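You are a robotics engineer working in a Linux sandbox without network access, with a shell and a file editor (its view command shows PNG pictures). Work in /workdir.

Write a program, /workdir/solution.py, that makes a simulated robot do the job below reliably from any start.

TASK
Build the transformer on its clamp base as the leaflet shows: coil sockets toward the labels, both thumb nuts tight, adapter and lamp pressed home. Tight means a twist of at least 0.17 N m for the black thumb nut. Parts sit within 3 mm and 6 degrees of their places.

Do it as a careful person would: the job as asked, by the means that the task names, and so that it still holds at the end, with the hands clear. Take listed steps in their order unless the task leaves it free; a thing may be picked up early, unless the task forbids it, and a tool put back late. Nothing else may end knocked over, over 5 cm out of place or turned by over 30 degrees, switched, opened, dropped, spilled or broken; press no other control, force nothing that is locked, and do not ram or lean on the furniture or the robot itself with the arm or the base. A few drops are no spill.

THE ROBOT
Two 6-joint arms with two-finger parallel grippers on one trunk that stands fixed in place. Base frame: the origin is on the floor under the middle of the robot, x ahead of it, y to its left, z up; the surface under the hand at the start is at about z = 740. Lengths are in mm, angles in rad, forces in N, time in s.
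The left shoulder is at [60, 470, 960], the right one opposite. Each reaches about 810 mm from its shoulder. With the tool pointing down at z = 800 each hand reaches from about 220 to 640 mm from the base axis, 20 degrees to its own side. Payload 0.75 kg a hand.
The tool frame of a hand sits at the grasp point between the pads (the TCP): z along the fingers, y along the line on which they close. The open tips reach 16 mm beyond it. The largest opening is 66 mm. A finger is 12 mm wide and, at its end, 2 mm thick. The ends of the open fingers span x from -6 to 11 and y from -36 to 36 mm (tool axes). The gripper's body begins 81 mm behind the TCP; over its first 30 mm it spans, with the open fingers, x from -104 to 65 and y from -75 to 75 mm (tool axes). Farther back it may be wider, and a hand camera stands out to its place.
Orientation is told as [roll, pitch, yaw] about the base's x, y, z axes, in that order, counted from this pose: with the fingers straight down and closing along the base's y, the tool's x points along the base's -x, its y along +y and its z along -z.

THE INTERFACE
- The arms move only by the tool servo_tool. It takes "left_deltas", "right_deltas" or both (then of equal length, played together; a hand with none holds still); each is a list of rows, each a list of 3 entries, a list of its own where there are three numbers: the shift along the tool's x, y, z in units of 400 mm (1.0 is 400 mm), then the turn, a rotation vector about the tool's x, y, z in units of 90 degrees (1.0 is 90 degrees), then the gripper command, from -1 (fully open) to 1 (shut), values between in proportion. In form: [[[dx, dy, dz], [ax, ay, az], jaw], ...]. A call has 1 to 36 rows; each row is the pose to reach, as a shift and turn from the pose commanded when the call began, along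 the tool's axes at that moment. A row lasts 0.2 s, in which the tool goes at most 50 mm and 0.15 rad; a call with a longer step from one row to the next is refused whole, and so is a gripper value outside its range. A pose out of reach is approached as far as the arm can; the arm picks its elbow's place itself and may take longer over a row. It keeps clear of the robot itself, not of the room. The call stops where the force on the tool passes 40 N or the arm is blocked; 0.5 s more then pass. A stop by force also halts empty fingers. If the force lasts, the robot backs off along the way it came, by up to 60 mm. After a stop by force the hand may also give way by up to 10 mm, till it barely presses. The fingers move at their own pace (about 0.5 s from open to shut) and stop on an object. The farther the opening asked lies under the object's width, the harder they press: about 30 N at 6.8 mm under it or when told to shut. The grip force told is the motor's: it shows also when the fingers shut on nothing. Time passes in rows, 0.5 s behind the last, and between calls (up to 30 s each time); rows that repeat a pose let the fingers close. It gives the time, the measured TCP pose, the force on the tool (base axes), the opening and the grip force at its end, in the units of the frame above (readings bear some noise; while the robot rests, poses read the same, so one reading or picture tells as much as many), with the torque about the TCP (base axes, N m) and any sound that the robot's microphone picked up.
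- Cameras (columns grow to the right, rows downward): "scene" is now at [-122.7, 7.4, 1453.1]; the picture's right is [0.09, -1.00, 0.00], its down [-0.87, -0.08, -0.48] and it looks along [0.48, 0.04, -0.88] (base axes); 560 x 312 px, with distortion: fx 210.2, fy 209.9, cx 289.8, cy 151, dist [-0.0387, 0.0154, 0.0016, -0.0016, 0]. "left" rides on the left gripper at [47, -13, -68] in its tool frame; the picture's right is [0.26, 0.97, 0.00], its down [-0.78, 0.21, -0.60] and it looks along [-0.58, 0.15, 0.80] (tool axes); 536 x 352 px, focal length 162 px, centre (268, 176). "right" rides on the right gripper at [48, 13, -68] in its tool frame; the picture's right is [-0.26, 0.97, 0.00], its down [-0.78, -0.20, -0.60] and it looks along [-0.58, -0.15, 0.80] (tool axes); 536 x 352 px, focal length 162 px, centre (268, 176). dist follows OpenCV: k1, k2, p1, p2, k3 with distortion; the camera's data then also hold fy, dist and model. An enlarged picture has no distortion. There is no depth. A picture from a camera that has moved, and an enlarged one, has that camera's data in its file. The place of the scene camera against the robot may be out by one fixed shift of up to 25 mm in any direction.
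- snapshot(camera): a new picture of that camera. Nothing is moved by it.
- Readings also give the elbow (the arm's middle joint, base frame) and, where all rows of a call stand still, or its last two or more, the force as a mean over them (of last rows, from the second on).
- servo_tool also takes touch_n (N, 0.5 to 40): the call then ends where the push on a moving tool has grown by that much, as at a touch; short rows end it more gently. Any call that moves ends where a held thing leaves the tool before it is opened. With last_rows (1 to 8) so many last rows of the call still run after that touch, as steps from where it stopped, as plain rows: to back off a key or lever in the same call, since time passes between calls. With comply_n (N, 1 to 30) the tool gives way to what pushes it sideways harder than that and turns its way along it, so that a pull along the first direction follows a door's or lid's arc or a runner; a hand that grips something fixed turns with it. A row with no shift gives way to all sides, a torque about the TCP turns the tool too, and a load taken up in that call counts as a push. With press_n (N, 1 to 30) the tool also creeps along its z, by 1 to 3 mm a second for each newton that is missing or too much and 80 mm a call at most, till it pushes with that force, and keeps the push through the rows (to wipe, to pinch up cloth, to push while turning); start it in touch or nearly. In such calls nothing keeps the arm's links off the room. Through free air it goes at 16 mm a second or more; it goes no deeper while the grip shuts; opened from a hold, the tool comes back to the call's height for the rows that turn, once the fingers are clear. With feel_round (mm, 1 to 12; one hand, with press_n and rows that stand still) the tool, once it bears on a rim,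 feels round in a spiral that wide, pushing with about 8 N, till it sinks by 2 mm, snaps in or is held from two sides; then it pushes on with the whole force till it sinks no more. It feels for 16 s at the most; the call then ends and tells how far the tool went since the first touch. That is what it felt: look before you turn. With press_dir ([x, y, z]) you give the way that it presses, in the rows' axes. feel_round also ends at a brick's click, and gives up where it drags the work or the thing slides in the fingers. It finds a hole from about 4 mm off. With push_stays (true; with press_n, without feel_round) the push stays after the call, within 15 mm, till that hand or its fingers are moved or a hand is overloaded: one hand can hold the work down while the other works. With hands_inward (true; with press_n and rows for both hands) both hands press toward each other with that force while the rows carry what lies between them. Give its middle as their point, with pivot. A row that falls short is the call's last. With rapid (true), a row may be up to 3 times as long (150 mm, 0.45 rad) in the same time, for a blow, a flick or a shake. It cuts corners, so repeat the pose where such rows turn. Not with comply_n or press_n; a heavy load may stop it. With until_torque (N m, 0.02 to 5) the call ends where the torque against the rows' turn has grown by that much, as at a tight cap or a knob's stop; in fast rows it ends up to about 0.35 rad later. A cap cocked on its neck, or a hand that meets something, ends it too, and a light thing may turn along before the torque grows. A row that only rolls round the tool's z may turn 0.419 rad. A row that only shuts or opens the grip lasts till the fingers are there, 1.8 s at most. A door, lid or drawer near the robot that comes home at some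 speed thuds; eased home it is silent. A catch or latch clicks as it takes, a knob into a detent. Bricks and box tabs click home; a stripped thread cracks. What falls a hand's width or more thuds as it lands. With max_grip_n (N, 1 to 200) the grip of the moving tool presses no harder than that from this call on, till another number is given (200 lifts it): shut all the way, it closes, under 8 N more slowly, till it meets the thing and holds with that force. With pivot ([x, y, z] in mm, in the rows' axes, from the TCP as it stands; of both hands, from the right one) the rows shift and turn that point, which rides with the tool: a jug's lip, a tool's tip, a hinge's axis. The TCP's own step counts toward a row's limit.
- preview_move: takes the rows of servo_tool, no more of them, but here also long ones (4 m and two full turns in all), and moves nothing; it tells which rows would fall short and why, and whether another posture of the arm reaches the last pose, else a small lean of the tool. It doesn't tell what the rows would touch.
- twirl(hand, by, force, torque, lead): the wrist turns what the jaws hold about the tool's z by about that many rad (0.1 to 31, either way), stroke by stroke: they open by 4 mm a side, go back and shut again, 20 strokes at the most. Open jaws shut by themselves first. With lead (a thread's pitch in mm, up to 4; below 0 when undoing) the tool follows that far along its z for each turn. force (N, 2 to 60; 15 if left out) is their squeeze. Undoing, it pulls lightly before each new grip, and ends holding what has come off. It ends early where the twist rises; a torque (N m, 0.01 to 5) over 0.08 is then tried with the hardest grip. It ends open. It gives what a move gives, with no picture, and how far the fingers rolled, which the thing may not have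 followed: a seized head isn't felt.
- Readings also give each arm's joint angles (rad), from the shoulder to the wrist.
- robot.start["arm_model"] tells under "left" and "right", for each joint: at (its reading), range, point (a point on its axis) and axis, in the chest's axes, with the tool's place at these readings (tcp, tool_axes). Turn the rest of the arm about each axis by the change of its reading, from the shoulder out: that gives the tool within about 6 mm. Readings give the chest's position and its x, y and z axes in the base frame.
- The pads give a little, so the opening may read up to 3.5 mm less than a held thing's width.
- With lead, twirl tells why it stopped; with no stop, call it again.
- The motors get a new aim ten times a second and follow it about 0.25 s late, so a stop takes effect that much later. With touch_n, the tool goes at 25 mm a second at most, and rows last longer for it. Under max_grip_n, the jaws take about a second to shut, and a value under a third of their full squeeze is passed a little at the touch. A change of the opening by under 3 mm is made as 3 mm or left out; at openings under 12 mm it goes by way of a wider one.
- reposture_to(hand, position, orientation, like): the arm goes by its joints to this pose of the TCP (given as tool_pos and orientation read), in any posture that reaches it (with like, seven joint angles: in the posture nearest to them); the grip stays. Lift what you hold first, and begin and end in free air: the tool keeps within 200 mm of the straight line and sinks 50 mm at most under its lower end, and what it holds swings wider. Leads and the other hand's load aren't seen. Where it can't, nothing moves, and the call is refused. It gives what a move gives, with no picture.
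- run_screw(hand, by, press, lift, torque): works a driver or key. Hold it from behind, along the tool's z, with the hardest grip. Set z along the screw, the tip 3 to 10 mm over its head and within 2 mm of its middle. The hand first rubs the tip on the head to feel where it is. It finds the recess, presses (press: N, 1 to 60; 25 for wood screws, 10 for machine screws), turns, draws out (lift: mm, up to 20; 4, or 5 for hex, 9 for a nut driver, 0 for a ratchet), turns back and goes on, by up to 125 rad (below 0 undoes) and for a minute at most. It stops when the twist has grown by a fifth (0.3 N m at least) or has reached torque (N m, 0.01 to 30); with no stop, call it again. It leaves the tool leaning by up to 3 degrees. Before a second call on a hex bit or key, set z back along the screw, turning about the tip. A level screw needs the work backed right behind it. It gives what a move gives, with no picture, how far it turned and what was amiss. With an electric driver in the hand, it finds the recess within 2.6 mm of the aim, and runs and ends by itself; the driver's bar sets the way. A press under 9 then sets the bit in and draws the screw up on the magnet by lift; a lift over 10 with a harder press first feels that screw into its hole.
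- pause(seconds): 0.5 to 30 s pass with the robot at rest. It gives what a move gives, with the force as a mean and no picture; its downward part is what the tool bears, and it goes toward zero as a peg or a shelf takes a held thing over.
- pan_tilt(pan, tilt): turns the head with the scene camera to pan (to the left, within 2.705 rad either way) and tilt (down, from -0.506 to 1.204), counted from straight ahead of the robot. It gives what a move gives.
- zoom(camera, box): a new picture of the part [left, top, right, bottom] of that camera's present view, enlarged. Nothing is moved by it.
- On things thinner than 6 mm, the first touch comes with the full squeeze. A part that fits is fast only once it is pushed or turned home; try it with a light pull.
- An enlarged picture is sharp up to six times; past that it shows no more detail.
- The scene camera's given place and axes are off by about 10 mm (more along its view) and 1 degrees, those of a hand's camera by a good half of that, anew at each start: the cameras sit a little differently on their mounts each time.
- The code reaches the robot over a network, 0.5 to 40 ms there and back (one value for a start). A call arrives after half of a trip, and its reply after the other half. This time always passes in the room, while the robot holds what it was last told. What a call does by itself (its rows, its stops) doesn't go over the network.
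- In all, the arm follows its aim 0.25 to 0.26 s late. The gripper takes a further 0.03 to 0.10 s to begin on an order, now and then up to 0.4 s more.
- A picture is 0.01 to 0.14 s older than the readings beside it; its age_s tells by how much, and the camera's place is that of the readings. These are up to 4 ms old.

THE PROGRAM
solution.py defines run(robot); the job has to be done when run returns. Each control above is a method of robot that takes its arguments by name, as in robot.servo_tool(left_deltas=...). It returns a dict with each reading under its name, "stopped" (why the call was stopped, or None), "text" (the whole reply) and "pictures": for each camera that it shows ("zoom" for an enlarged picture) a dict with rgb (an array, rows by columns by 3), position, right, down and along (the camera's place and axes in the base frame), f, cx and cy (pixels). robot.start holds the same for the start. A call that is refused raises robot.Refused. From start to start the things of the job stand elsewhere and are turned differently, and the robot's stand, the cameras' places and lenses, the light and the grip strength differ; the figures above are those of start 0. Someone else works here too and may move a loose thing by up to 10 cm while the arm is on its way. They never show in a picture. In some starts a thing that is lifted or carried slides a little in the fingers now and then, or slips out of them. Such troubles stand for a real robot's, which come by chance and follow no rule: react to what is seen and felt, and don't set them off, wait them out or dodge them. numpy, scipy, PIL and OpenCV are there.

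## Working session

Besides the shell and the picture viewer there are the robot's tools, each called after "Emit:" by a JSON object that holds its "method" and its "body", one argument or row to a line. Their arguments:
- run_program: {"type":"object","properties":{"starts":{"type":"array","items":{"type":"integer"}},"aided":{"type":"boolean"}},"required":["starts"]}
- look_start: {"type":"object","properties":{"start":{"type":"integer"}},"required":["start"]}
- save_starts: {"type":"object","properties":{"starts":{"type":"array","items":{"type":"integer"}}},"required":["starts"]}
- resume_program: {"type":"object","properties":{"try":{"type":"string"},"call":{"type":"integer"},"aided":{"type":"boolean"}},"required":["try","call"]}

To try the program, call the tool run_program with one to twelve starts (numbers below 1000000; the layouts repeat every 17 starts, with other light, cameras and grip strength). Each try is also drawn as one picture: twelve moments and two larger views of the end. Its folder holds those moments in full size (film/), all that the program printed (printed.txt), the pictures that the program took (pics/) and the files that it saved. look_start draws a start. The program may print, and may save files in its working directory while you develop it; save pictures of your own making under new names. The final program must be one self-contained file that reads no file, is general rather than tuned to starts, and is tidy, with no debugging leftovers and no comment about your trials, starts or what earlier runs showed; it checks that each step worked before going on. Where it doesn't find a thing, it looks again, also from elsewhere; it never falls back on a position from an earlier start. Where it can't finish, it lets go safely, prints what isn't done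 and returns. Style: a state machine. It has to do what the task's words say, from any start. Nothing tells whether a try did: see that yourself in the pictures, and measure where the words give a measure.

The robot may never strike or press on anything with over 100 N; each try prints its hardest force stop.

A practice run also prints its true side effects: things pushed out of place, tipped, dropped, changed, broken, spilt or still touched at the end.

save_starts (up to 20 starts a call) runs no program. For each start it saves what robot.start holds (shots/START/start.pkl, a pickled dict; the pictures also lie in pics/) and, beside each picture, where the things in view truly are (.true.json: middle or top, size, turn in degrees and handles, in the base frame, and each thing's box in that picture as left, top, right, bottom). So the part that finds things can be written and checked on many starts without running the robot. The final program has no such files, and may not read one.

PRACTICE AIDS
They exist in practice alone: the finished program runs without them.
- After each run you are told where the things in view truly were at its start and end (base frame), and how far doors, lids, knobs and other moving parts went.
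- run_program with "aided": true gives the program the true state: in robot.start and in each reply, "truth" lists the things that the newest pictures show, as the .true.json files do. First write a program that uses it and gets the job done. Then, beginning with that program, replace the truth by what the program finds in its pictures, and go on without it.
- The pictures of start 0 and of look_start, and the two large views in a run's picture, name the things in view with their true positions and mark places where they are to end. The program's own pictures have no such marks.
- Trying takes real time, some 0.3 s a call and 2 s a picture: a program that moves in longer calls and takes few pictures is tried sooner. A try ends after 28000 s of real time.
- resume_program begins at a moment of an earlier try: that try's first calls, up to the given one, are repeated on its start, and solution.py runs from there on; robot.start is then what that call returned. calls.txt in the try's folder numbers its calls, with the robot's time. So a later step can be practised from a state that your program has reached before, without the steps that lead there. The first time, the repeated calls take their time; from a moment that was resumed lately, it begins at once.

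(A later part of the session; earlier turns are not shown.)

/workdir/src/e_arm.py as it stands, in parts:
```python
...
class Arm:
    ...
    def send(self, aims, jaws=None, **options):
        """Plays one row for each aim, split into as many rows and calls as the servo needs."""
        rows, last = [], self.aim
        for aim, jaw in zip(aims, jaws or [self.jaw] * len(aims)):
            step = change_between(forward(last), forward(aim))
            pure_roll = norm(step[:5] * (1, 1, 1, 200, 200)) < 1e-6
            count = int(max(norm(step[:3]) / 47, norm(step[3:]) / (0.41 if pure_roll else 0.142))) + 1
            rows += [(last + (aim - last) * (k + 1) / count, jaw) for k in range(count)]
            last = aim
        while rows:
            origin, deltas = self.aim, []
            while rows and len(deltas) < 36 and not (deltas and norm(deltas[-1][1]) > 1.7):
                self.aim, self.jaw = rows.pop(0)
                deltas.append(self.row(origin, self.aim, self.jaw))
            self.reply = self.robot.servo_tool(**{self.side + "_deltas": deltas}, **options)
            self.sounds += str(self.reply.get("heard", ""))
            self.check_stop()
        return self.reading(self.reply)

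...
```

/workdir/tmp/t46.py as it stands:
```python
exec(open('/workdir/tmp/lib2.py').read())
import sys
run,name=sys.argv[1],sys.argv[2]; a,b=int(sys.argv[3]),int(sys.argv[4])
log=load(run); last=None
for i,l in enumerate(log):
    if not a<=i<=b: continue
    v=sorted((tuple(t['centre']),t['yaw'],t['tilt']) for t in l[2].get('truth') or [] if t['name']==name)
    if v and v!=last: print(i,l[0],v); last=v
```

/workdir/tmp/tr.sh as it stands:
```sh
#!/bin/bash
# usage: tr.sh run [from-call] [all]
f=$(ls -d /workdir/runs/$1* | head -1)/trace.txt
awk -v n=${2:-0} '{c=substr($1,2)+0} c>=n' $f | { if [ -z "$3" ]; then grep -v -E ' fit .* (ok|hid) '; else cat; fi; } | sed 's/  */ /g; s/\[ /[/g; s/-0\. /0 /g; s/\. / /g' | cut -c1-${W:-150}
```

Emit:
{"method": "run_program", "body": {
  "starts": [46,47,55,56,58,59,60,61,62,63],
  "aided": true
}}

```text
start 46: the program ran to its end; ended at 1026 s after 996 calls; force stops 0; side effects: none; picture: runs/038_start46/film.png
truly, at the start (base frame, mm): horseshoe core middle [471.0, 265.0, 784.0], turned -94.0 degrees; iron yoke middle [375.0, 265.0, 759.0], turned -90.0 degrees; clamp bar middle [522.0, 265.0, 764.0], turned -90.0 degrees; blue coil middle [433.0, -180.0, 771.0], turned -90.0 degrees; red coil middle [474.0, -94.0, 771.0], turned -91.0 degrees; black thumb nut middle [632.0, -119.0, 747.0], turned -166.0 degrees; black thumb nut middle [345.0, -170.0, 756.0], turned 90.0 degrees; coax adapter middle [382.0, -263.0, 748.0], turned -110.0 degrees; white lamp module middle [592.0, -173.0, 748.0], turned 177.0 degrees; clamp base middle [445.0, 70.0, 813.0], turned -90.0 degrees; transformer kit board middle [435.0, 70.0, 754.0], turned -90.0 degrees; transformer leaflet middle [720.0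, 128.0, 873.0], turned -93.0 degrees
truly, at the end (base frame, mm): horseshoe core middle [443.0, 68.0, 798.0], turned 90.0 degrees; iron yoke middle [443.0, 68.0, 843.0], turned 90.0 degrees; clamp bar middle [444.0, 69.0, 858.0], turned -90.0 degrees; blue coil middle [431.0, 104.0, 805.0], turned -91.0 degrees; red coil middle [431.0, 33.0, 805.0], turned -90.0 degrees; black thumb nut middle [444.0, 151.0, 871.0], turned 156.0 degrees; black thumb nut middle [444.0, -13.0, 871.0], turned 52.0 degrees; coax adapter middle [407.0, 105.0, 815.0], turned 89.0 degrees; white lamp module middle [406.0, 32.0, 817.0], turned 90.0 degrees; orange resistor module middle [528.0, 598.0, 767.0], turned -90.0 degrees; brown resistor module middle [528.0, 643.0, 767.0], turned -90.0 degrees; link module middle [579.0, 598.0, 767.0], turned -90.0 degrees; transistor module middle [528.0, 688.0, 767.0], turned -90.0 degrees
yoke: it is not where it was
yoke: it does not land true
The transformer is built.

start 47: the program ran to its end; ended at 992 s after 847 calls; force stops 0; side effects: none; picture: runs/038_start47/film.png
truly, at the start (base frame, mm): horseshoe core middle [450.0, 265.0, 784.0], turned -90.0 degrees; iron yoke middle [314.0, 242.0, 759.0], turned 110.0 degrees; clamp bar middle [522.0, 265.0, 764.0], turned -90.0 degrees; blue coil middle [417.0, -158.0, 771.0], turned 5.0 degrees; red coil middle [541.0, -272.0, 767.0], turned 150.0 degrees; black thumb nut middle [626.0, -100.0, 747.0], turned -115.0 degrees; black thumb nut middle [345.0, -170.0, 756.0], turned 90.0 degrees; coax adapter middle [389.0, -257.0, 750.0], turned -173.0 degrees; white lamp module middle [489.0, -115.0, 757.0], turned 109.0 degrees; clamp base middle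 [445.0, 70.0, 813.0], turned -90.0 degrees; transformer kit board middle [435.0, 70.0, 754.0], turned -90.0 degrees
truly, at the end (base frame, mm): horseshoe core middle [444.0, 69.0, 798.0], turned 90.0 degrees; iron yoke middle [446.0, 69.0, 843.0], turned -90.0 degrees; clamp bar middle [445.0, 68.0, 858.0], turned 90.0 degrees; blue coil middle [432.0, 104.0, 805.0], turned -91.0 degrees; red coil middle [431.0, 33.0, 805.0], turned -90.0 degrees; black thumb nut middle [445.0, 151.0, 871.0], turned -26.0 degrees; black thumb nut middle [444.0, -13.0, 871.0], turned -112.0 degrees; coax adapter middle [408.0, 105.0, 815.0], turned 89.0 degrees; white lamp module middle [407.0, 33.0, 817.0], turned 90.0 degrees; orange resistor module middle [528.0, 598.0, 767.0], turned -90.0 degrees; brown resistor module middle [529.0, 643.0, 767.0], turned -90.0 degrees; link module middle [579.0, 598.0, 767.0], turned -90.0 degrees; transistor module middle [529.0, 688.0, 767.0], turned -90.0 degrees
The transformer is built.

start 55: the program ran to its end; ended at 924 s after 836 calls; force stops 0; side effects: none; picture: runs/038_start55/film.png
truly, at the start (base frame, mm): horseshoe core middle [617.0, 148.0, 750.0], turned 93.0 degrees; iron yoke middle [412.0, 285.0, 759.0], turned -108.0 degrees; clamp bar middle [522.0, 265.0, 764.0], turned -90.0 degrees; blue coil middle [432.0, -180.0, 771.0], turned -90.0 degrees; red coil middle [432.0, -95.0, 771.0], turned -90.0 degrees; black thumb nut middle [636.0, -120.0, 747.0], turned -30.0 degrees; black thumb nut middle [345.0, -170.0, 756.0], turned 90.0 degrees; coax adapter middle [461.0, -257.0, 753.0], turned -151.0 degrees; white lamp module middle [608.0, -199.0, 748.0], turned 150.0 degrees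; clamp base middle [445.0, 70.0, 813.0], turned -90.0 degrees; transformer kit board middle [435.0, 70.0, 754.0], turned -90.0 degrees
truly, at the end (base frame, mm): horseshoe core middle [445.0, 70.0, 798.0], turned 90.0 degrees; iron yoke middle [446.0, 70.0, 843.0], turned -89.0 degrees; clamp bar middle [445.0, 69.0, 858.0], turned 90.0 degrees; blue coil middle [432.0, 106.0, 805.0], turned -90.0 degrees; red coil middle [433.0, 34.0, 805.0], turned -89.0 degrees; black thumb nut middle [445.0, 152.0, 871.0], turned -71.0 degrees; black thumb nut middle [445.0, -12.0, 871.0], turned -44.0 degrees; coax adapter middle [408.0, 106.0, 815.0], turned 90.0 degrees; white lamp module middle [408.0, 34.0, 817.0], turned 91.0 degrees; orange resistor module middle [528.0, 598.0, 767.0], turned -90.0 degrees; brown resistor module middle [529.0, 643.0, 767.0], turned -90.0 degrees; link module middle [579.0, 598.0, 767.0], turned -90.0 degrees; transistor module middle [529.0, 688.0, 767.0], turned -90.0 degrees
The transformer is built.

start 56: the program ran to its end; ended at 761 s after 810 calls; force stops 1, the hardest at 40 N; side effects: none; picture: runs/038_start56/film.png
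truly, at the start (base frame, mm): horseshoe core middle [400.0, 315.0, 784.0], turned -90.0 degrees; iron yoke middle [275.0, 347.0, 759.0], turned 105.0 degrees; clamp bar middle [472.0, 315.0, 764.0], turned -90.0 degrees; blue coil middle [382.0, -130.0, 771.0], turned -90.0 degrees; red coil middle [382.0, -45.0, 771.0], turned -90.0 degrees; black thumb nut middle [504.0, -50.0, 756.0], turned 75.0 degrees; black thumb nut middle [295.0, -120.0, 756.0], turned 90.0 degrees; coax adapter middle [398.0, -233.0, 748.0], turned 82.0 degrees; white lamp module middle [450.0, -51.0, 757.0], turned -47.0 degrees; clamp base middle [395.0, 120.0, 813.0], turned -90.0 degrees; transformer kit board middle [385.0, 120.0, 754.0], turned -90.0 degrees; transformer leaflet middle [659.0, 282.0, 873.0], turned -84.0 degrees; blue cloth middle [714.0, -175.0, 763.0], its own corners [[737.0, -133.0, 741.0], [785.0, -245.0, 746.0], [607.0, -210.0, 741.0], [656.0, -51.0, 747.0]], 20% lying open
truly, at the end (base frame, mm): horseshoe core middle [396.0, 119.0, 798.0], turned 90.0 degrees; iron yoke middle [396.0, 119.0, 843.0], turned 90.0 degrees; clamp bar middle [374.0, -27.0, 760.0], turned -161.0 degrees; blue coil middle [383.0, 154.0, 805.0], turned -90.0 degrees; red coil middle [384.0, 85.0, 805.0], turned -90.0 degrees; black thumb nut middle [505.0, -51.0, 756.0], turned 75.0 degrees; black thumb nut middle [296.0, -121.0, 756.0], turned 90.0 degrees; coax adapter middle [398.0, -233.0, 748.0], turned 82.0 degrees; white lamp module middle [450.0, -52.0, 757.0], turned -47.0 degrees; orange resistor module middle [478.0, 648.0, 767.0], turned -90.0 degrees; brown resistor module middle [479.0, 693.0, 767.0], turned -90.0 degrees; link module middle [529.0, 648.0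, 767.0], turned -90.0 degrees; link module middle [530.0, 693.0, 767.0], turned -90.0 degrees; transistor module middle [479.0, 738.0, 767.0], turned -90.0 degrees
bar: the left arm was stopped: stopped in row 6 (left hand): the held thing left the tool; the commanded pose is now the measured one
bar: the left arm was stopped: stopped in row 2 (left hand): the force on the tool passed its limit at 40 N (the readings are from after the stop); the commanded pose is now the measured one
bar: it is not between the fingers
bar: the bar is not in sight
bar: the right arm was stopped: stopped in row 6 (right hand): the held thing left the tool; the commanded pose is now the measured one
bar: the hand does not get to it
bar: it is not where it was
Not done: bar, thumb nut, thumb nut, adapter, lamp

start 58: the program ran to its end; ended at 1022 s after 904 calls; force stops 0; side effects: none; picture: runs/038_start58/film.png
truly, at the start (base frame, mm): horseshoe core middle [324.0, 245.0, 784.0], turned -14.0 degrees; iron yoke middle [273.0, 64.0, 750.0], turned 95.0 degrees; clamp bar middle [522.0, 265.0, 764.0], turned -90.0 degrees; blue coil middle [441.0, -156.0, 771.0], turned 86.0 degrees; red coil middle [432.0, -95.0, 771.0], turned -90.0 degrees; black thumb nut middle [569.0, -143.0, 756.0], turned 105.0 degrees; black thumb nut middle [345.0, -170.0, 756.0], turned 90.0 degrees; coax adapter middle [475.0, -288.0, 748.0], turned 170.0 degrees; white lamp module middle [602.0, -246.0, 748.0], turned 177.0 degrees; clamp base middle [445.0, 70.0, 813.0], turned -90.0 degrees; transformer kit board middle [435.0, 70.0, 754.0], turned -90.0 degrees; transformer leaflet middle [715.0, 203.0, 873.0], turned -83.0 degrees; blue cloth middle [764.0,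 -225.0, 763.0], its own corners [[787.0, -183.0, 741.0], [835.0, -295.0, 746.0], [657.0, -260.0, 741.0], [706.0, -101.0, 747.0]], 20% lying open
truly, at the end (base frame, mm): horseshoe core middle [445.0, 69.0, 798.0], turned -90.0 degrees; iron yoke middle [446.0, 70.0, 843.0], turned -90.0 degrees; clamp bar middle [446.0, 69.0, 858.0], turned 90.0 degrees; blue coil middle [433.0, 105.0, 805.0], turned -91.0 degrees; red coil middle [433.0, 34.0, 805.0], turned -91.0 degrees; black thumb nut middle [446.0, 152.0, 871.0], turned 63.0 degrees; black thumb nut middle [445.0, -12.0, 871.0], turned -61.0 degrees; coax adapter middle [409.0, 106.0, 815.0], turned 89.0 degrees; white lamp module middle [409.0, 34.0, 817.0], turned 89.0 degrees; orange resistor module middle [528.0, 598.0, 767.0], turned -90.0 degrees; brown resistor module middle [529.0, 643.0, 767.0], turned -90.0 degrees; link module middle [579.0, 598.0, 767.0], turned -90.0 degrees; transistor module middle [529.0, 688.0, 767.0], turned -90.0 degrees; link module middle [580.0, 643.0, 767.0], turned -90.0 degrees
The transformer is built.

start 59: the program ran to its end; ended at 1076 s after 921 calls; force stops 0; side effects: none; picture: runs/038_start59/film.png
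truly, at the start (base frame, mm): horseshoe core middle [452.0, 256.0, 784.0], turned 8.0 degrees; iron yoke middle [301.0, 202.0, 759.0], turned -106.0 degrees; clamp bar middle [522.0, 265.0, 764.0], turned -90.0 degrees; blue coil middle [412.0, -173.0, 771.0], turned 105.0 degrees; red coil middle [432.0, -95.0, 771.0], turned -90.0 degrees; black thumb nut middle [567.0, -92.0, 756.0], turned -164.0 degrees; black thumb nut middle [345.0, -170.0, 756.0], turned 90.0 degrees; coax adapter middle [461.0, -276.0, 748.0], turned -95.0 degrees; white lamp module middle [578.0, 51.0, 755.0], turned 2.0 degrees; clamp base middle [445.0, 70.0, 813.0], turned -90.0 degrees; transformer kit board middle [435.0, 70.0, 754.0], turned -90.0 degrees; transformer leaflet middle [731.0, 127.0, 873.0], turned -91.0 degrees
truly, at the end (base frame, mm): horseshoe core middle [445.0, 70.0, 798.0], turned 90.0 degrees; iron yoke middle [446.0, 69.0, 843.0], turned 90.0 degrees; clamp bar middle [445.0, 70.0, 858.0], turned 90.0 degrees; blue coil middle [432.0, 105.0, 805.0], turned -90.0 degrees; red coil middle [432.0, 34.0, 805.0], turned -90.0 degrees; black thumb nut middle [445.0, 152.0, 871.0], turned -118.0 degrees; black thumb nut middle [445.0, -12.0, 871.0], turned -82.0 degrees; coax adapter middle [408.0, 105.0, 815.0], turned 90.0 degrees; white lamp module middle [408.0, 33.0, 817.0], turned 90.0 degrees; orange resistor module middle [528.0, 598.0, 767.0], turned -90.0 degrees; brown resistor module middle [529.0, 643.0, 767.0], turned -90.0 degrees; link module middle [579.0, 598.0, 767.0], turned -90.0 degrees; transistor module middle [529.0, 688.0, 767.0], turned -90.0 degrees
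lamp: it is not between the fingers
The transformer is built.

start 60: the program ran to its end; ended at 926 s after 793 calls; force stops 0; side effects: none; picture: runs/038_start60/film.png
truly, at the start (base frame, mm): horseshoe core middle [450.0, 265.0, 784.0], turned -90.0 degrees; iron yoke middle [333.0, 288.0, 759.0], turned -32.0 degrees; clamp bar middle [522.0, 265.0, 764.0], turned -90.0 degrees; blue coil middle [432.0, -180.0, 771.0], turned -90.0 degrees; red coil middle [608.0, -130.0, 767.0], turned -79.0 degrees; black thumb nut middle [507.0, -92.0, 756.0], turned 82.0 degrees; black thumb nut middle [345.0, -170.0, 756.0], turned 90.0 degrees; coax adapter middle [533.0, -255.0, 751.0], turned -178.0 degrees; white lamp module middle [301.0, -214.0, 757.0], turned -65.0 degrees; clamp base middle [445.0, 70.0, 813.0], turned -90.0 degrees; transformer kit board middle [435.0, 70.0, 754.0], turned -90.0 degrees
truly, at the end (base frame, mm): horseshoe core middle [445.0, 69.0, 798.0], turned 90.0 degrees; iron yoke middle [445.0, 70.0, 843.0], turned -90.0 degrees; clamp bar middle [445.0, 70.0, 858.0], turned 90.0 degrees; blue coil middle [432.0, 105.0, 805.0], turned -90.0 degrees; red coil middle [432.0, 34.0, 805.0], turned -89.0 degrees; black thumb nut middle [445.0, 152.0, 871.0], turned -82.0 degrees; black thumb nut middle [444.0, -12.0, 871.0], turned -84.0 degrees; coax adapter middle [408.0, 105.0, 815.0], turned 90.0 degrees; white lamp module middle [408.0, 33.0, 817.0], turned 91.0 degrees; orange resistor module middle [528.0, 598.0, 767.0], turned -90.0 degrees; brown resistor module middle [529.0, 643.0, 767.0], turned -90.0 degrees; link module middle [579.0, 598.0, 767.0], turned -90.0 degrees; transistor module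 middle [529.0, 688.0, 767.0], turned -90.0 degrees
The transformer is built.

start 61: the program ran to its end; ended at 940 s after 854 calls; force stops 0; side effects: none; picture: runs/038_start61/film.png
truly, at the start (base frame, mm): horseshoe core middle [634.0, 253.0, 775.0], turned 89.0 degrees; iron yoke middle [490.0, 316.0, 759.0], turned 33.0 degrees; clamp bar middle [572.0, 315.0, 764.0], turned -90.0 degrees; blue coil middle [477.0, -127.0, 771.0], turned 2.0 degrees; red coil middle [483.0, -45.0, 771.0], turned -90.0 degrees; black thumb nut middle [365.0, -62.0, 756.0], turned 45.0 degrees; black thumb nut middle [407.0, -110.0, 756.0], turned -18.0 degrees; coax adapter middle [490.0, -188.0, 757.0], turned 165.0 degrees; white lamp module middle [633.0, -94.0, 754.0], turned -20.0 degrees; clamp base middle [495.0, 120.0, 813.0], turned -90.0 degrees; transformer kit board middle [485.0, 120.0, 754.0], turned -90.0 degrees
truly, at the end (base frame, mm): horseshoe core middle [494.0, 121.0, 798.0], turned 90.0 degrees; iron yoke middle [495.0, 120.0, 843.0], turned 90.0 degrees; clamp bar middle [494.0, 120.0, 858.0], turned -91.0 degrees; blue coil middle [482.0, 157.0, 805.0], turned -91.0 degrees; red coil middle [482.0, 86.0, 805.0], turned -90.0 degrees; black thumb nut middle [495.0, 203.0, 871.0], turned -43.0 degrees; black thumb nut middle [493.0, 39.0, 871.0], turned 35.0 degrees; coax adapter middle [458.0, 157.0, 815.0], turned 89.0 degrees; white lamp module middle [675.0, -93.0, 748.0], turned 88.0 degrees
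lamp: the right arm was stopped: stopped in row 4 (right hand): the held thing left the tool; the commanded pose is now the measured one
Not done: lamp

start 62: the program ran to its end; ended at 883 s after 756 calls; force stops 0; side effects: none; picture: runs/038_start62/film.png
truly, at the start (base frame, mm): horseshoe core middle [566.0, 278.0, 784.0], turned 85.0 degrees; iron yoke middle [303.0, 257.0, 759.0], turned 114.0 degrees; clamp bar middle [522.0, 265.0, 764.0], turned -90.0 degrees; blue coil middle [433.0, -180.0, 771.0], turned -90.0 degrees; red coil middle [592.0, -210.0, 767.0], turned -9.0 degrees; black thumb nut middle [301.0, -154.0, 756.0], turned 17.0 degrees; black thumb nut middle [345.0, -170.0, 756.0], turned 90.0 degrees; coax adapter middle [503.0, -276.0, 748.0], turned -116.0 degrees; white lamp module middle [568.0, 136.0, 757.0], turned -77.0 degrees; clamp base middle [445.0, 70.0, 813.0], turned -90.0 degrees; transformer kit board middle [435.0, 70.0, 754.0], turned -90.0 degrees
truly, at the end (base frame, mm): horseshoe core middle [444.0, 70.0, 798.0], turned 90.0 degrees; iron yoke middle [444.0, 70.0, 843.0], turned -90.0 degrees; clamp bar middle [444.0, 70.0, 858.0], turned -91.0 degrees; blue coil middle [431.0, 105.0, 805.0], turned -91.0 degrees; red coil middle [431.0, 36.0, 805.0], turned -91.0 degrees; black thumb nut middle [444.0, -12.0, 871.0], turned 61.0 degrees; black thumb nut middle [445.0, 152.0, 871.0], turned 33.0 degrees; coax adapter middle [407.0, 106.0, 815.0], turned 89.0 degrees; white lamp module middle [406.0, 36.0, 817.0], turned 90.0 degrees; orange resistor module middle [528.0, 598.0, 767.0], turned -90.0 degrees; brown resistor module middle [529.0, 643.0, 767.0], turned -90.0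 degrees; link module middle [579.0, 598.0, 767.0], turned -90.0 degrees; transistor module middle [529.0, 688.0, 767.0], turned -90.0 degrees; link module middle [580.0, 643.0, 767.0], turned -90.0 degrees
The transformer is built.

start 63: the program ran to its end; ended at 930 s after 859 calls; force stops 0; side effects: none; picture: runs/038_start63/film.png
truly, at the start (base frame, mm): horseshoe core middle [471.0, 265.0, 784.0], turned -94.0 degrees; iron yoke middle [375.0, 265.0, 759.0], turned -90.0 degrees; clamp bar middle [522.0, 265.0, 764.0], turned -90.0 degrees; blue coil middle [433.0, -180.0, 771.0], turned -90.0 degrees; red coil middle [474.0, -95.0, 771.0], turned -91.0 degrees; black thumb nut middle [632.0, -120.0, 747.0], turned -166.0 degrees; black thumb nut middle [345.0, -170.0, 756.0], turned 90.0 degrees; coax adapter middle [382.0, -263.0, 748.0], turned -110.0 degrees; white lamp module middle [592.0, -173.0, 748.0], turned 177.0 degrees; clamp base middle [445.0, 70.0, 813.0], turned -90.0 degrees; transformer kit board middle [435.0, 70.0, 754.0], turned -90.0 degrees
truly, at the end (base frame, mm): horseshoe core middle [445.0, 69.0, 798.0], turned -90.0 degrees; iron yoke middle [446.0, 69.0, 843.0], turned -91.0 degrees; clamp bar middle [445.0, 70.0, 858.0], turned -90.0 degrees; blue coil middle [433.0, 105.0, 805.0], turned -91.0 degrees; red coil middle [432.0, 34.0, 805.0], turned -90.0 degrees; black thumb nut middle [445.0, 152.0, 871.0], turned 151.0 degrees; black thumb nut middle [445.0, -12.0, 871.0], turned 49.0 degrees; coax adapter middle [408.0, 106.0, 815.0], turned 89.0 degrees; white lamp module middle [408.0, 33.0, 817.0], turned 90.0 degrees; orange resistor module middle [528.0, 598.0, 767.0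], turned -90.0 degrees; brown resistor module middle [529.0, 643.0, 767.0], turned -90.0 degrees; link module middle [579.0, 598.0, 767.0], turned -90.0 degrees; transistor module middle [529.0, 688.0, 767.0], turned -90.0 degrees
core: the left arm was stopped: stopped in row 6 (left hand): the held thing left the tool; the commanded pose is now the measured one
red coil: the right arm was stopped: stopped in row 3 (right hand): the held thing left the tool; the commanded pose is now the measured one
The transformer is built.
```

```bash
cd /workdir && n=$(grep -m1 "SETBACK bar" runs/038_start56/trace.txt | sed 's/\[\([0-9]*\) .*/\1/'); W=135 tmp/tr.sh 038_start56 $((n-22)) | grep -v "== \(choose\|recover\|check\|approach\|search\|carry\|grasp\)\| off \[" | awk '{$2="";print}' | head -75; python tmp/t46.py 038_start56 "clamp bar" $((n-5)) 810 | sed 's/servo_tool//; s/\.0//g' | awk 'NR<14' | tr '\n' ' '
```

```text
[217  off seat [0.1 -0.4 0.2 0.1 0.1 -0.1] F [0.8, -2.5, 5.7] T[0 0 0.] y180 t1
[217  == release (501)
[220  released [0.1 -0.4 0.1 0.3 0.2 0 ] T[0 0 0.] y180 t0
[223  check yoke 0.74 [0.2 0.2 -0.4 1.4 -0.5 -0.6] T[0 0 0.] y180 t0
[223  bar left at [472.1 312.7 764.4 0.7 -1.1 -90 ] grasp [3.2 0 9.9 0 180 0 ] rest False
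[235  width 21.6 22 32.3
[237  in hand [-1 -0.6 -0.5 1.3 1 -0.3]
[237  == align (542)
[238  SETBACK bar the left arm was stopped: stopped in row 6 (left hand): the held thing left the tool; the commanded pose is now
[250  fit s leaflet JUMP n151 s0.86 v1.00 m1382 [-3.9 3.9 -11.5 -0.6 9.3 0.5]
[250  locate scene bar False 0 False None
[250  locate scene bar True 0 False None
[261  locate left bar False 0.67 [463.7 222.8 754 0 0 140 ] 0.23
[261  fit l bar NO n307 s0.23 v1.00 m1 [-0.1 -0.1 -1.5 0 -0.6 0.1]
[263  check yoke 0.7 [0.1 0.3 -0.4 1.3 -0.6 -0.9] T[-114 54 -98.] y46 t140
[263  bar left at [456.4 232.1 753.3 -0.9 -6 135.7] grasp [-22.9 -0.3 13.9 -176.3 8.7 -10.3] rest False
[272  locate left bar False 0.95 [451.2 232.4 754.6 -1.2 -5.9 136 ] 0.27
[272  fit l bar NO n320 s0.27 v1.00 m0 [-0.2 0.1 0.4 0 0 0 ]
[272  bar left at [450.4 233 755.2 -2.3 -5.7 135.9] grasp [34.6 0 13.7 179.6 0 -11.8] rest False
[284  locate left bar False 1.18 [449.9 232.7 754.6 -2.5 -5.2 135.8] 0.35
[290  fit l bar NO n288 s0.26 v0.99 m35 [2 0.5 -4.4 1.2 -1.2 0 ]
[292  fit l bar NO n280 s0.29 v0.99 m10 [1.1 0.3 -2.3 1.6 -1.1 -0.1]
[293  SETBACK bar the left arm was stopped: stopped in row 2 (left hand): the force on the tool passed its limit at 40 N (the read
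[305  fit s leaflet JUMP n151 s0.86 v1.00 m1318 [0.5 0.8 -11 -0.6 9.1 -0.6]
[305  locate scene bar False 0 False None
[305  locate scene bar True 0 False None
[316  locate left bar False 0.69 [444 239.8 754 0 0 140 ] 0.27
[316  fit l bar NO n296 s0.28 v1.00 m0 [0.1 0 0.9 0 0 0 ]
[318  check yoke 0.81 [0.5 0.3 -0.4 1.3 -0.6 -0.9] T[-114 54 -98.] y46 t138
[318  bar left at [452.6 235.3 754.9 -2.2 4.6 136.1] grasp [-39.2 0 13.4 180 0 0 ] rest False
[327  locate left bar False 0.88 [452.9 229.4 755.4 -1.4 1.6 135.6] 0.35
[327  bar left at [454.7 227.6 755.6 -0.5 -0.3 135.7] grasp [-26.1 0 11.2 176.5 0 35.1] rest False
[339  locate left bar False 0.96 [453.1 229.2 755.2 -1.6 -3.3 135.8] 0.23
[339  fit l bar NO n399 s0.24 v0.99 m0 [0.1 -0.1 -0.3 0.1 -0.1 0 ]
[345  fit l bar NO n296 s0.26 v0.99 m24 [1.4 0.8 -3.8 0.9 -1.1 0 ]
[347  fit l bar NO n277 s0.28 v0.99 m28 [0.5 0.9 -3.9 1.1 -0.9 0 ]
[349  width 9.4 22 32.0
[349  SETBACK bar it is not between the fingers
[361  fit s leaflet JUMP n151 s0.86 v1.00 m1289 [0.3 0.6 -10.7 -0.7 9 -1 ]
[361  locate scene bar False 0 False None
[361  locate scene bar True 0 False None
[372  locate left bar False 0.49 [398.6 281.3 760 37.9 104.1 104.1] 0.32
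[372  locate left bar True 0.49 [398.6 281.3 760 37.9 104.1 104.1] 0.32
[382  locate left bar False 0.41 [440.9 242.7 760 37.9 104.1 104.1] 0.29
[382  locate left bar True 0.41 [440.9 242.7 760 37.9 104.1 104.1] 0.29
[392  locate left bar False 0.37 [488.6 210.2 760 37.9 104.1 104.1] 0.28
[392  locate left bar True 0.37 [488.6 210.2 760 37.9 104.1 104.1] 0.28
[402  locate left bar False 0 False None
[402  locate left bar True 0 False None
[413  locate right bar False 0 False None
[413  locate right bar True 0 False None
[423  locate right bar False 0 False None
[423  locate right bar True 0 False None
[433  locate right bar False 0 False None
[433  locate right bar True 0 False None
[443  locate right bar False 0 False None
[443  locate right bar True 0 False None
[443  SETBACK bar the bar is not in sight
[453  fit s leaflet JUMP n151 s0.86 v1.00 m1253 [0 0.4 -10.3 -0.7 8.9 -1.1]
[453  locate scene bar False 0 False None
[453  locate scene bar True 0 False None
[463  locate left bar False 0.57 [399.1 281.1 760 37.9 104.1 104.1] 0.37
[463  locate left bar True 0.57 [399.1 281.1 760 37.9 104.1 104.1] 0.37
[473  locate left bar False 0.66 [440.8 243 760 37.9 104.1 104.1] 0.54
[475  check yoke 0.74 [0.4 0.3 -0.4 1.1 -0.5 -0.8] T[-116 55 -98.] y45 t90
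[475  bar left at [451.7 232.7 760 41.3 101.2 101.3] grasp [34.5 10.4 0 89.8 -7.3 -7.3] rest False
[482  fit l bar JUMP n96 s0.80 v0.56 m332 [2 2.8 -7 3 -5.8 -0.3]
[487  width 9.4 10.0 32.1
[489  in hand [0.5 -0.1 0.2 -1 2.7 -0.2]
[489  == set_down (882)
[497  fit l bar JUMP n86 s0.77 v0.52 m50 [0.7 2.3 -2.3 1.7 -7 0.9]
[497  bar right at [310.6 -21.8 760 52.4 90.7 90.7] grasp [-4.7 8.9 0 89.8 7.2 7.2] rest False
[501  fit r bar JUMP n157 s0.74 v1.00 m37 [-0.4 -1 -3.9 -1.5 1.9 1.1]
[501  bar left at [311.2 -22.3 760 52.7 90.4 90.3] grasp [0.4 10.4 0 89 -15.7 -15.7] rest False
[505  fit l bar JUMP n145 s0.79 v1.00 m236 [2.9 0.2 -5.4 3 -6.1 1.6]
233  [((472, 315, 764), -90, 0)] 236  [((472, 314, 799), -90, 0)] 238  [((449, 234, 760), -44, 140)] 293  [((450, 234, 760), -45, 142)] 294  [((450, 233, 760), -44, 138)] 349  [((450, 234, 761), -45, 96)] 350  [((451, 235, 760), -45, 90)] 487  [((451, 235, 760), -44, 90)] 488  [((451, 235, 794), -45, 90)] 490  [((306, -18, 777), -60, 91)] 493  [((308, -17, 765), -59, 91)] 494  [((309, -18, 762), -60, 91)] 495  [((309, -18, 760), -59, 90)] 
```

```bash
cd /workdir && ls && wc -l src/* && cat build.sh && cat dev/main.py && ls runs | tail -15
```

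```text
__pycache__
build.sh
dev
exp
pics
runs
shots
solution.py
src
start0
tmp
tools.py
   202 src/a_geom.py
   189 src/b_parts.py
   218 src/c_vision.py
   118 src/d_belief.py
   361 src/e_arm.py
   408 src/f_plan.py
    62 src/g_eyes.py
   169 src/h_search.py
   235 src/i_bench.py
   628 src/j_job.py
  2590 total
#!/bin/bash
# usage: build.sh [extra files]
cd /workdir && cat src/*.py "$@" > solution.py && python -m py_compile solution.py && wc -l solution.py
RESUME = None
MAX_CALLS = 2200
TRUE_NAMES = {'core': 'horseshoe core', 'yoke': 'iron yoke', 'bar': 'clamp bar', 'blue coil': 'blue coil', 'red coil': 'red coil', 'thumb nut': 'black thumb nut', 'adapter': 'coax adapter', 'lamp': 'white lamp module'}
def truth_off(job):
    """true offset of the part's middle from its seat, in the base's axes"""
    try:
        b = RB.truth['clamp base'][0]; B = pose(np.r_[b['centre'][:2], 749], rot_z(b['yaw'] * DEG))
        seat = job.step.seat; h = job.step.holder
        for s in job.steps[::-1]:
            if s.part is h: seat = s.seat @ seat; h = s.holder
        want = apply(seat, job.part.shape.middle)
        t = min(RB.truth[TRUE_NAMES[job.part.name]], key=lambda t: norm(apply(inv(B), t['centre']) - want))
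        return f"T{(apply(inv(B), t['centre']) - want).round(0)} y{t['yaw'] - b['yaw']:.0f} t{t['tilt']}"
    except Exception as e:
        return ''
def run(robot):
    rb = begin(robot)
    try:
        if RESUME:
            job = restore(glob.glob('/workdir/runs/' + RESUME + '*')[0]); state = getattr(job, job.state)
        else:
            job = Job(rb); state = job.start
        while state and rb.calls < MAX_CALLS:
            job.state = state.__name__; say('==', job.state, f'({time.time() - rb.t0:.0f})')
            if job.state in ('choose', 'align', 'search', 'run_down', 'tighten', 'press'): checkpoint(job, job.state)
            try:
                state = state()
            except (Setback, robot.Refused) as e:
                say('SETBACK', job.part.name, e); state = job.after_setback(state, e)
    except Exception:
        say('CRASH', traceback.format_exc()); raise
    finally:
        rb.save()
036_start54
036_start55
036_start56
036_start57
037_start0
038_start46
038_start47
038_start55
038_start56
038_start58
038_start59
038_start60
038_start61
038_start62
038_start63
```

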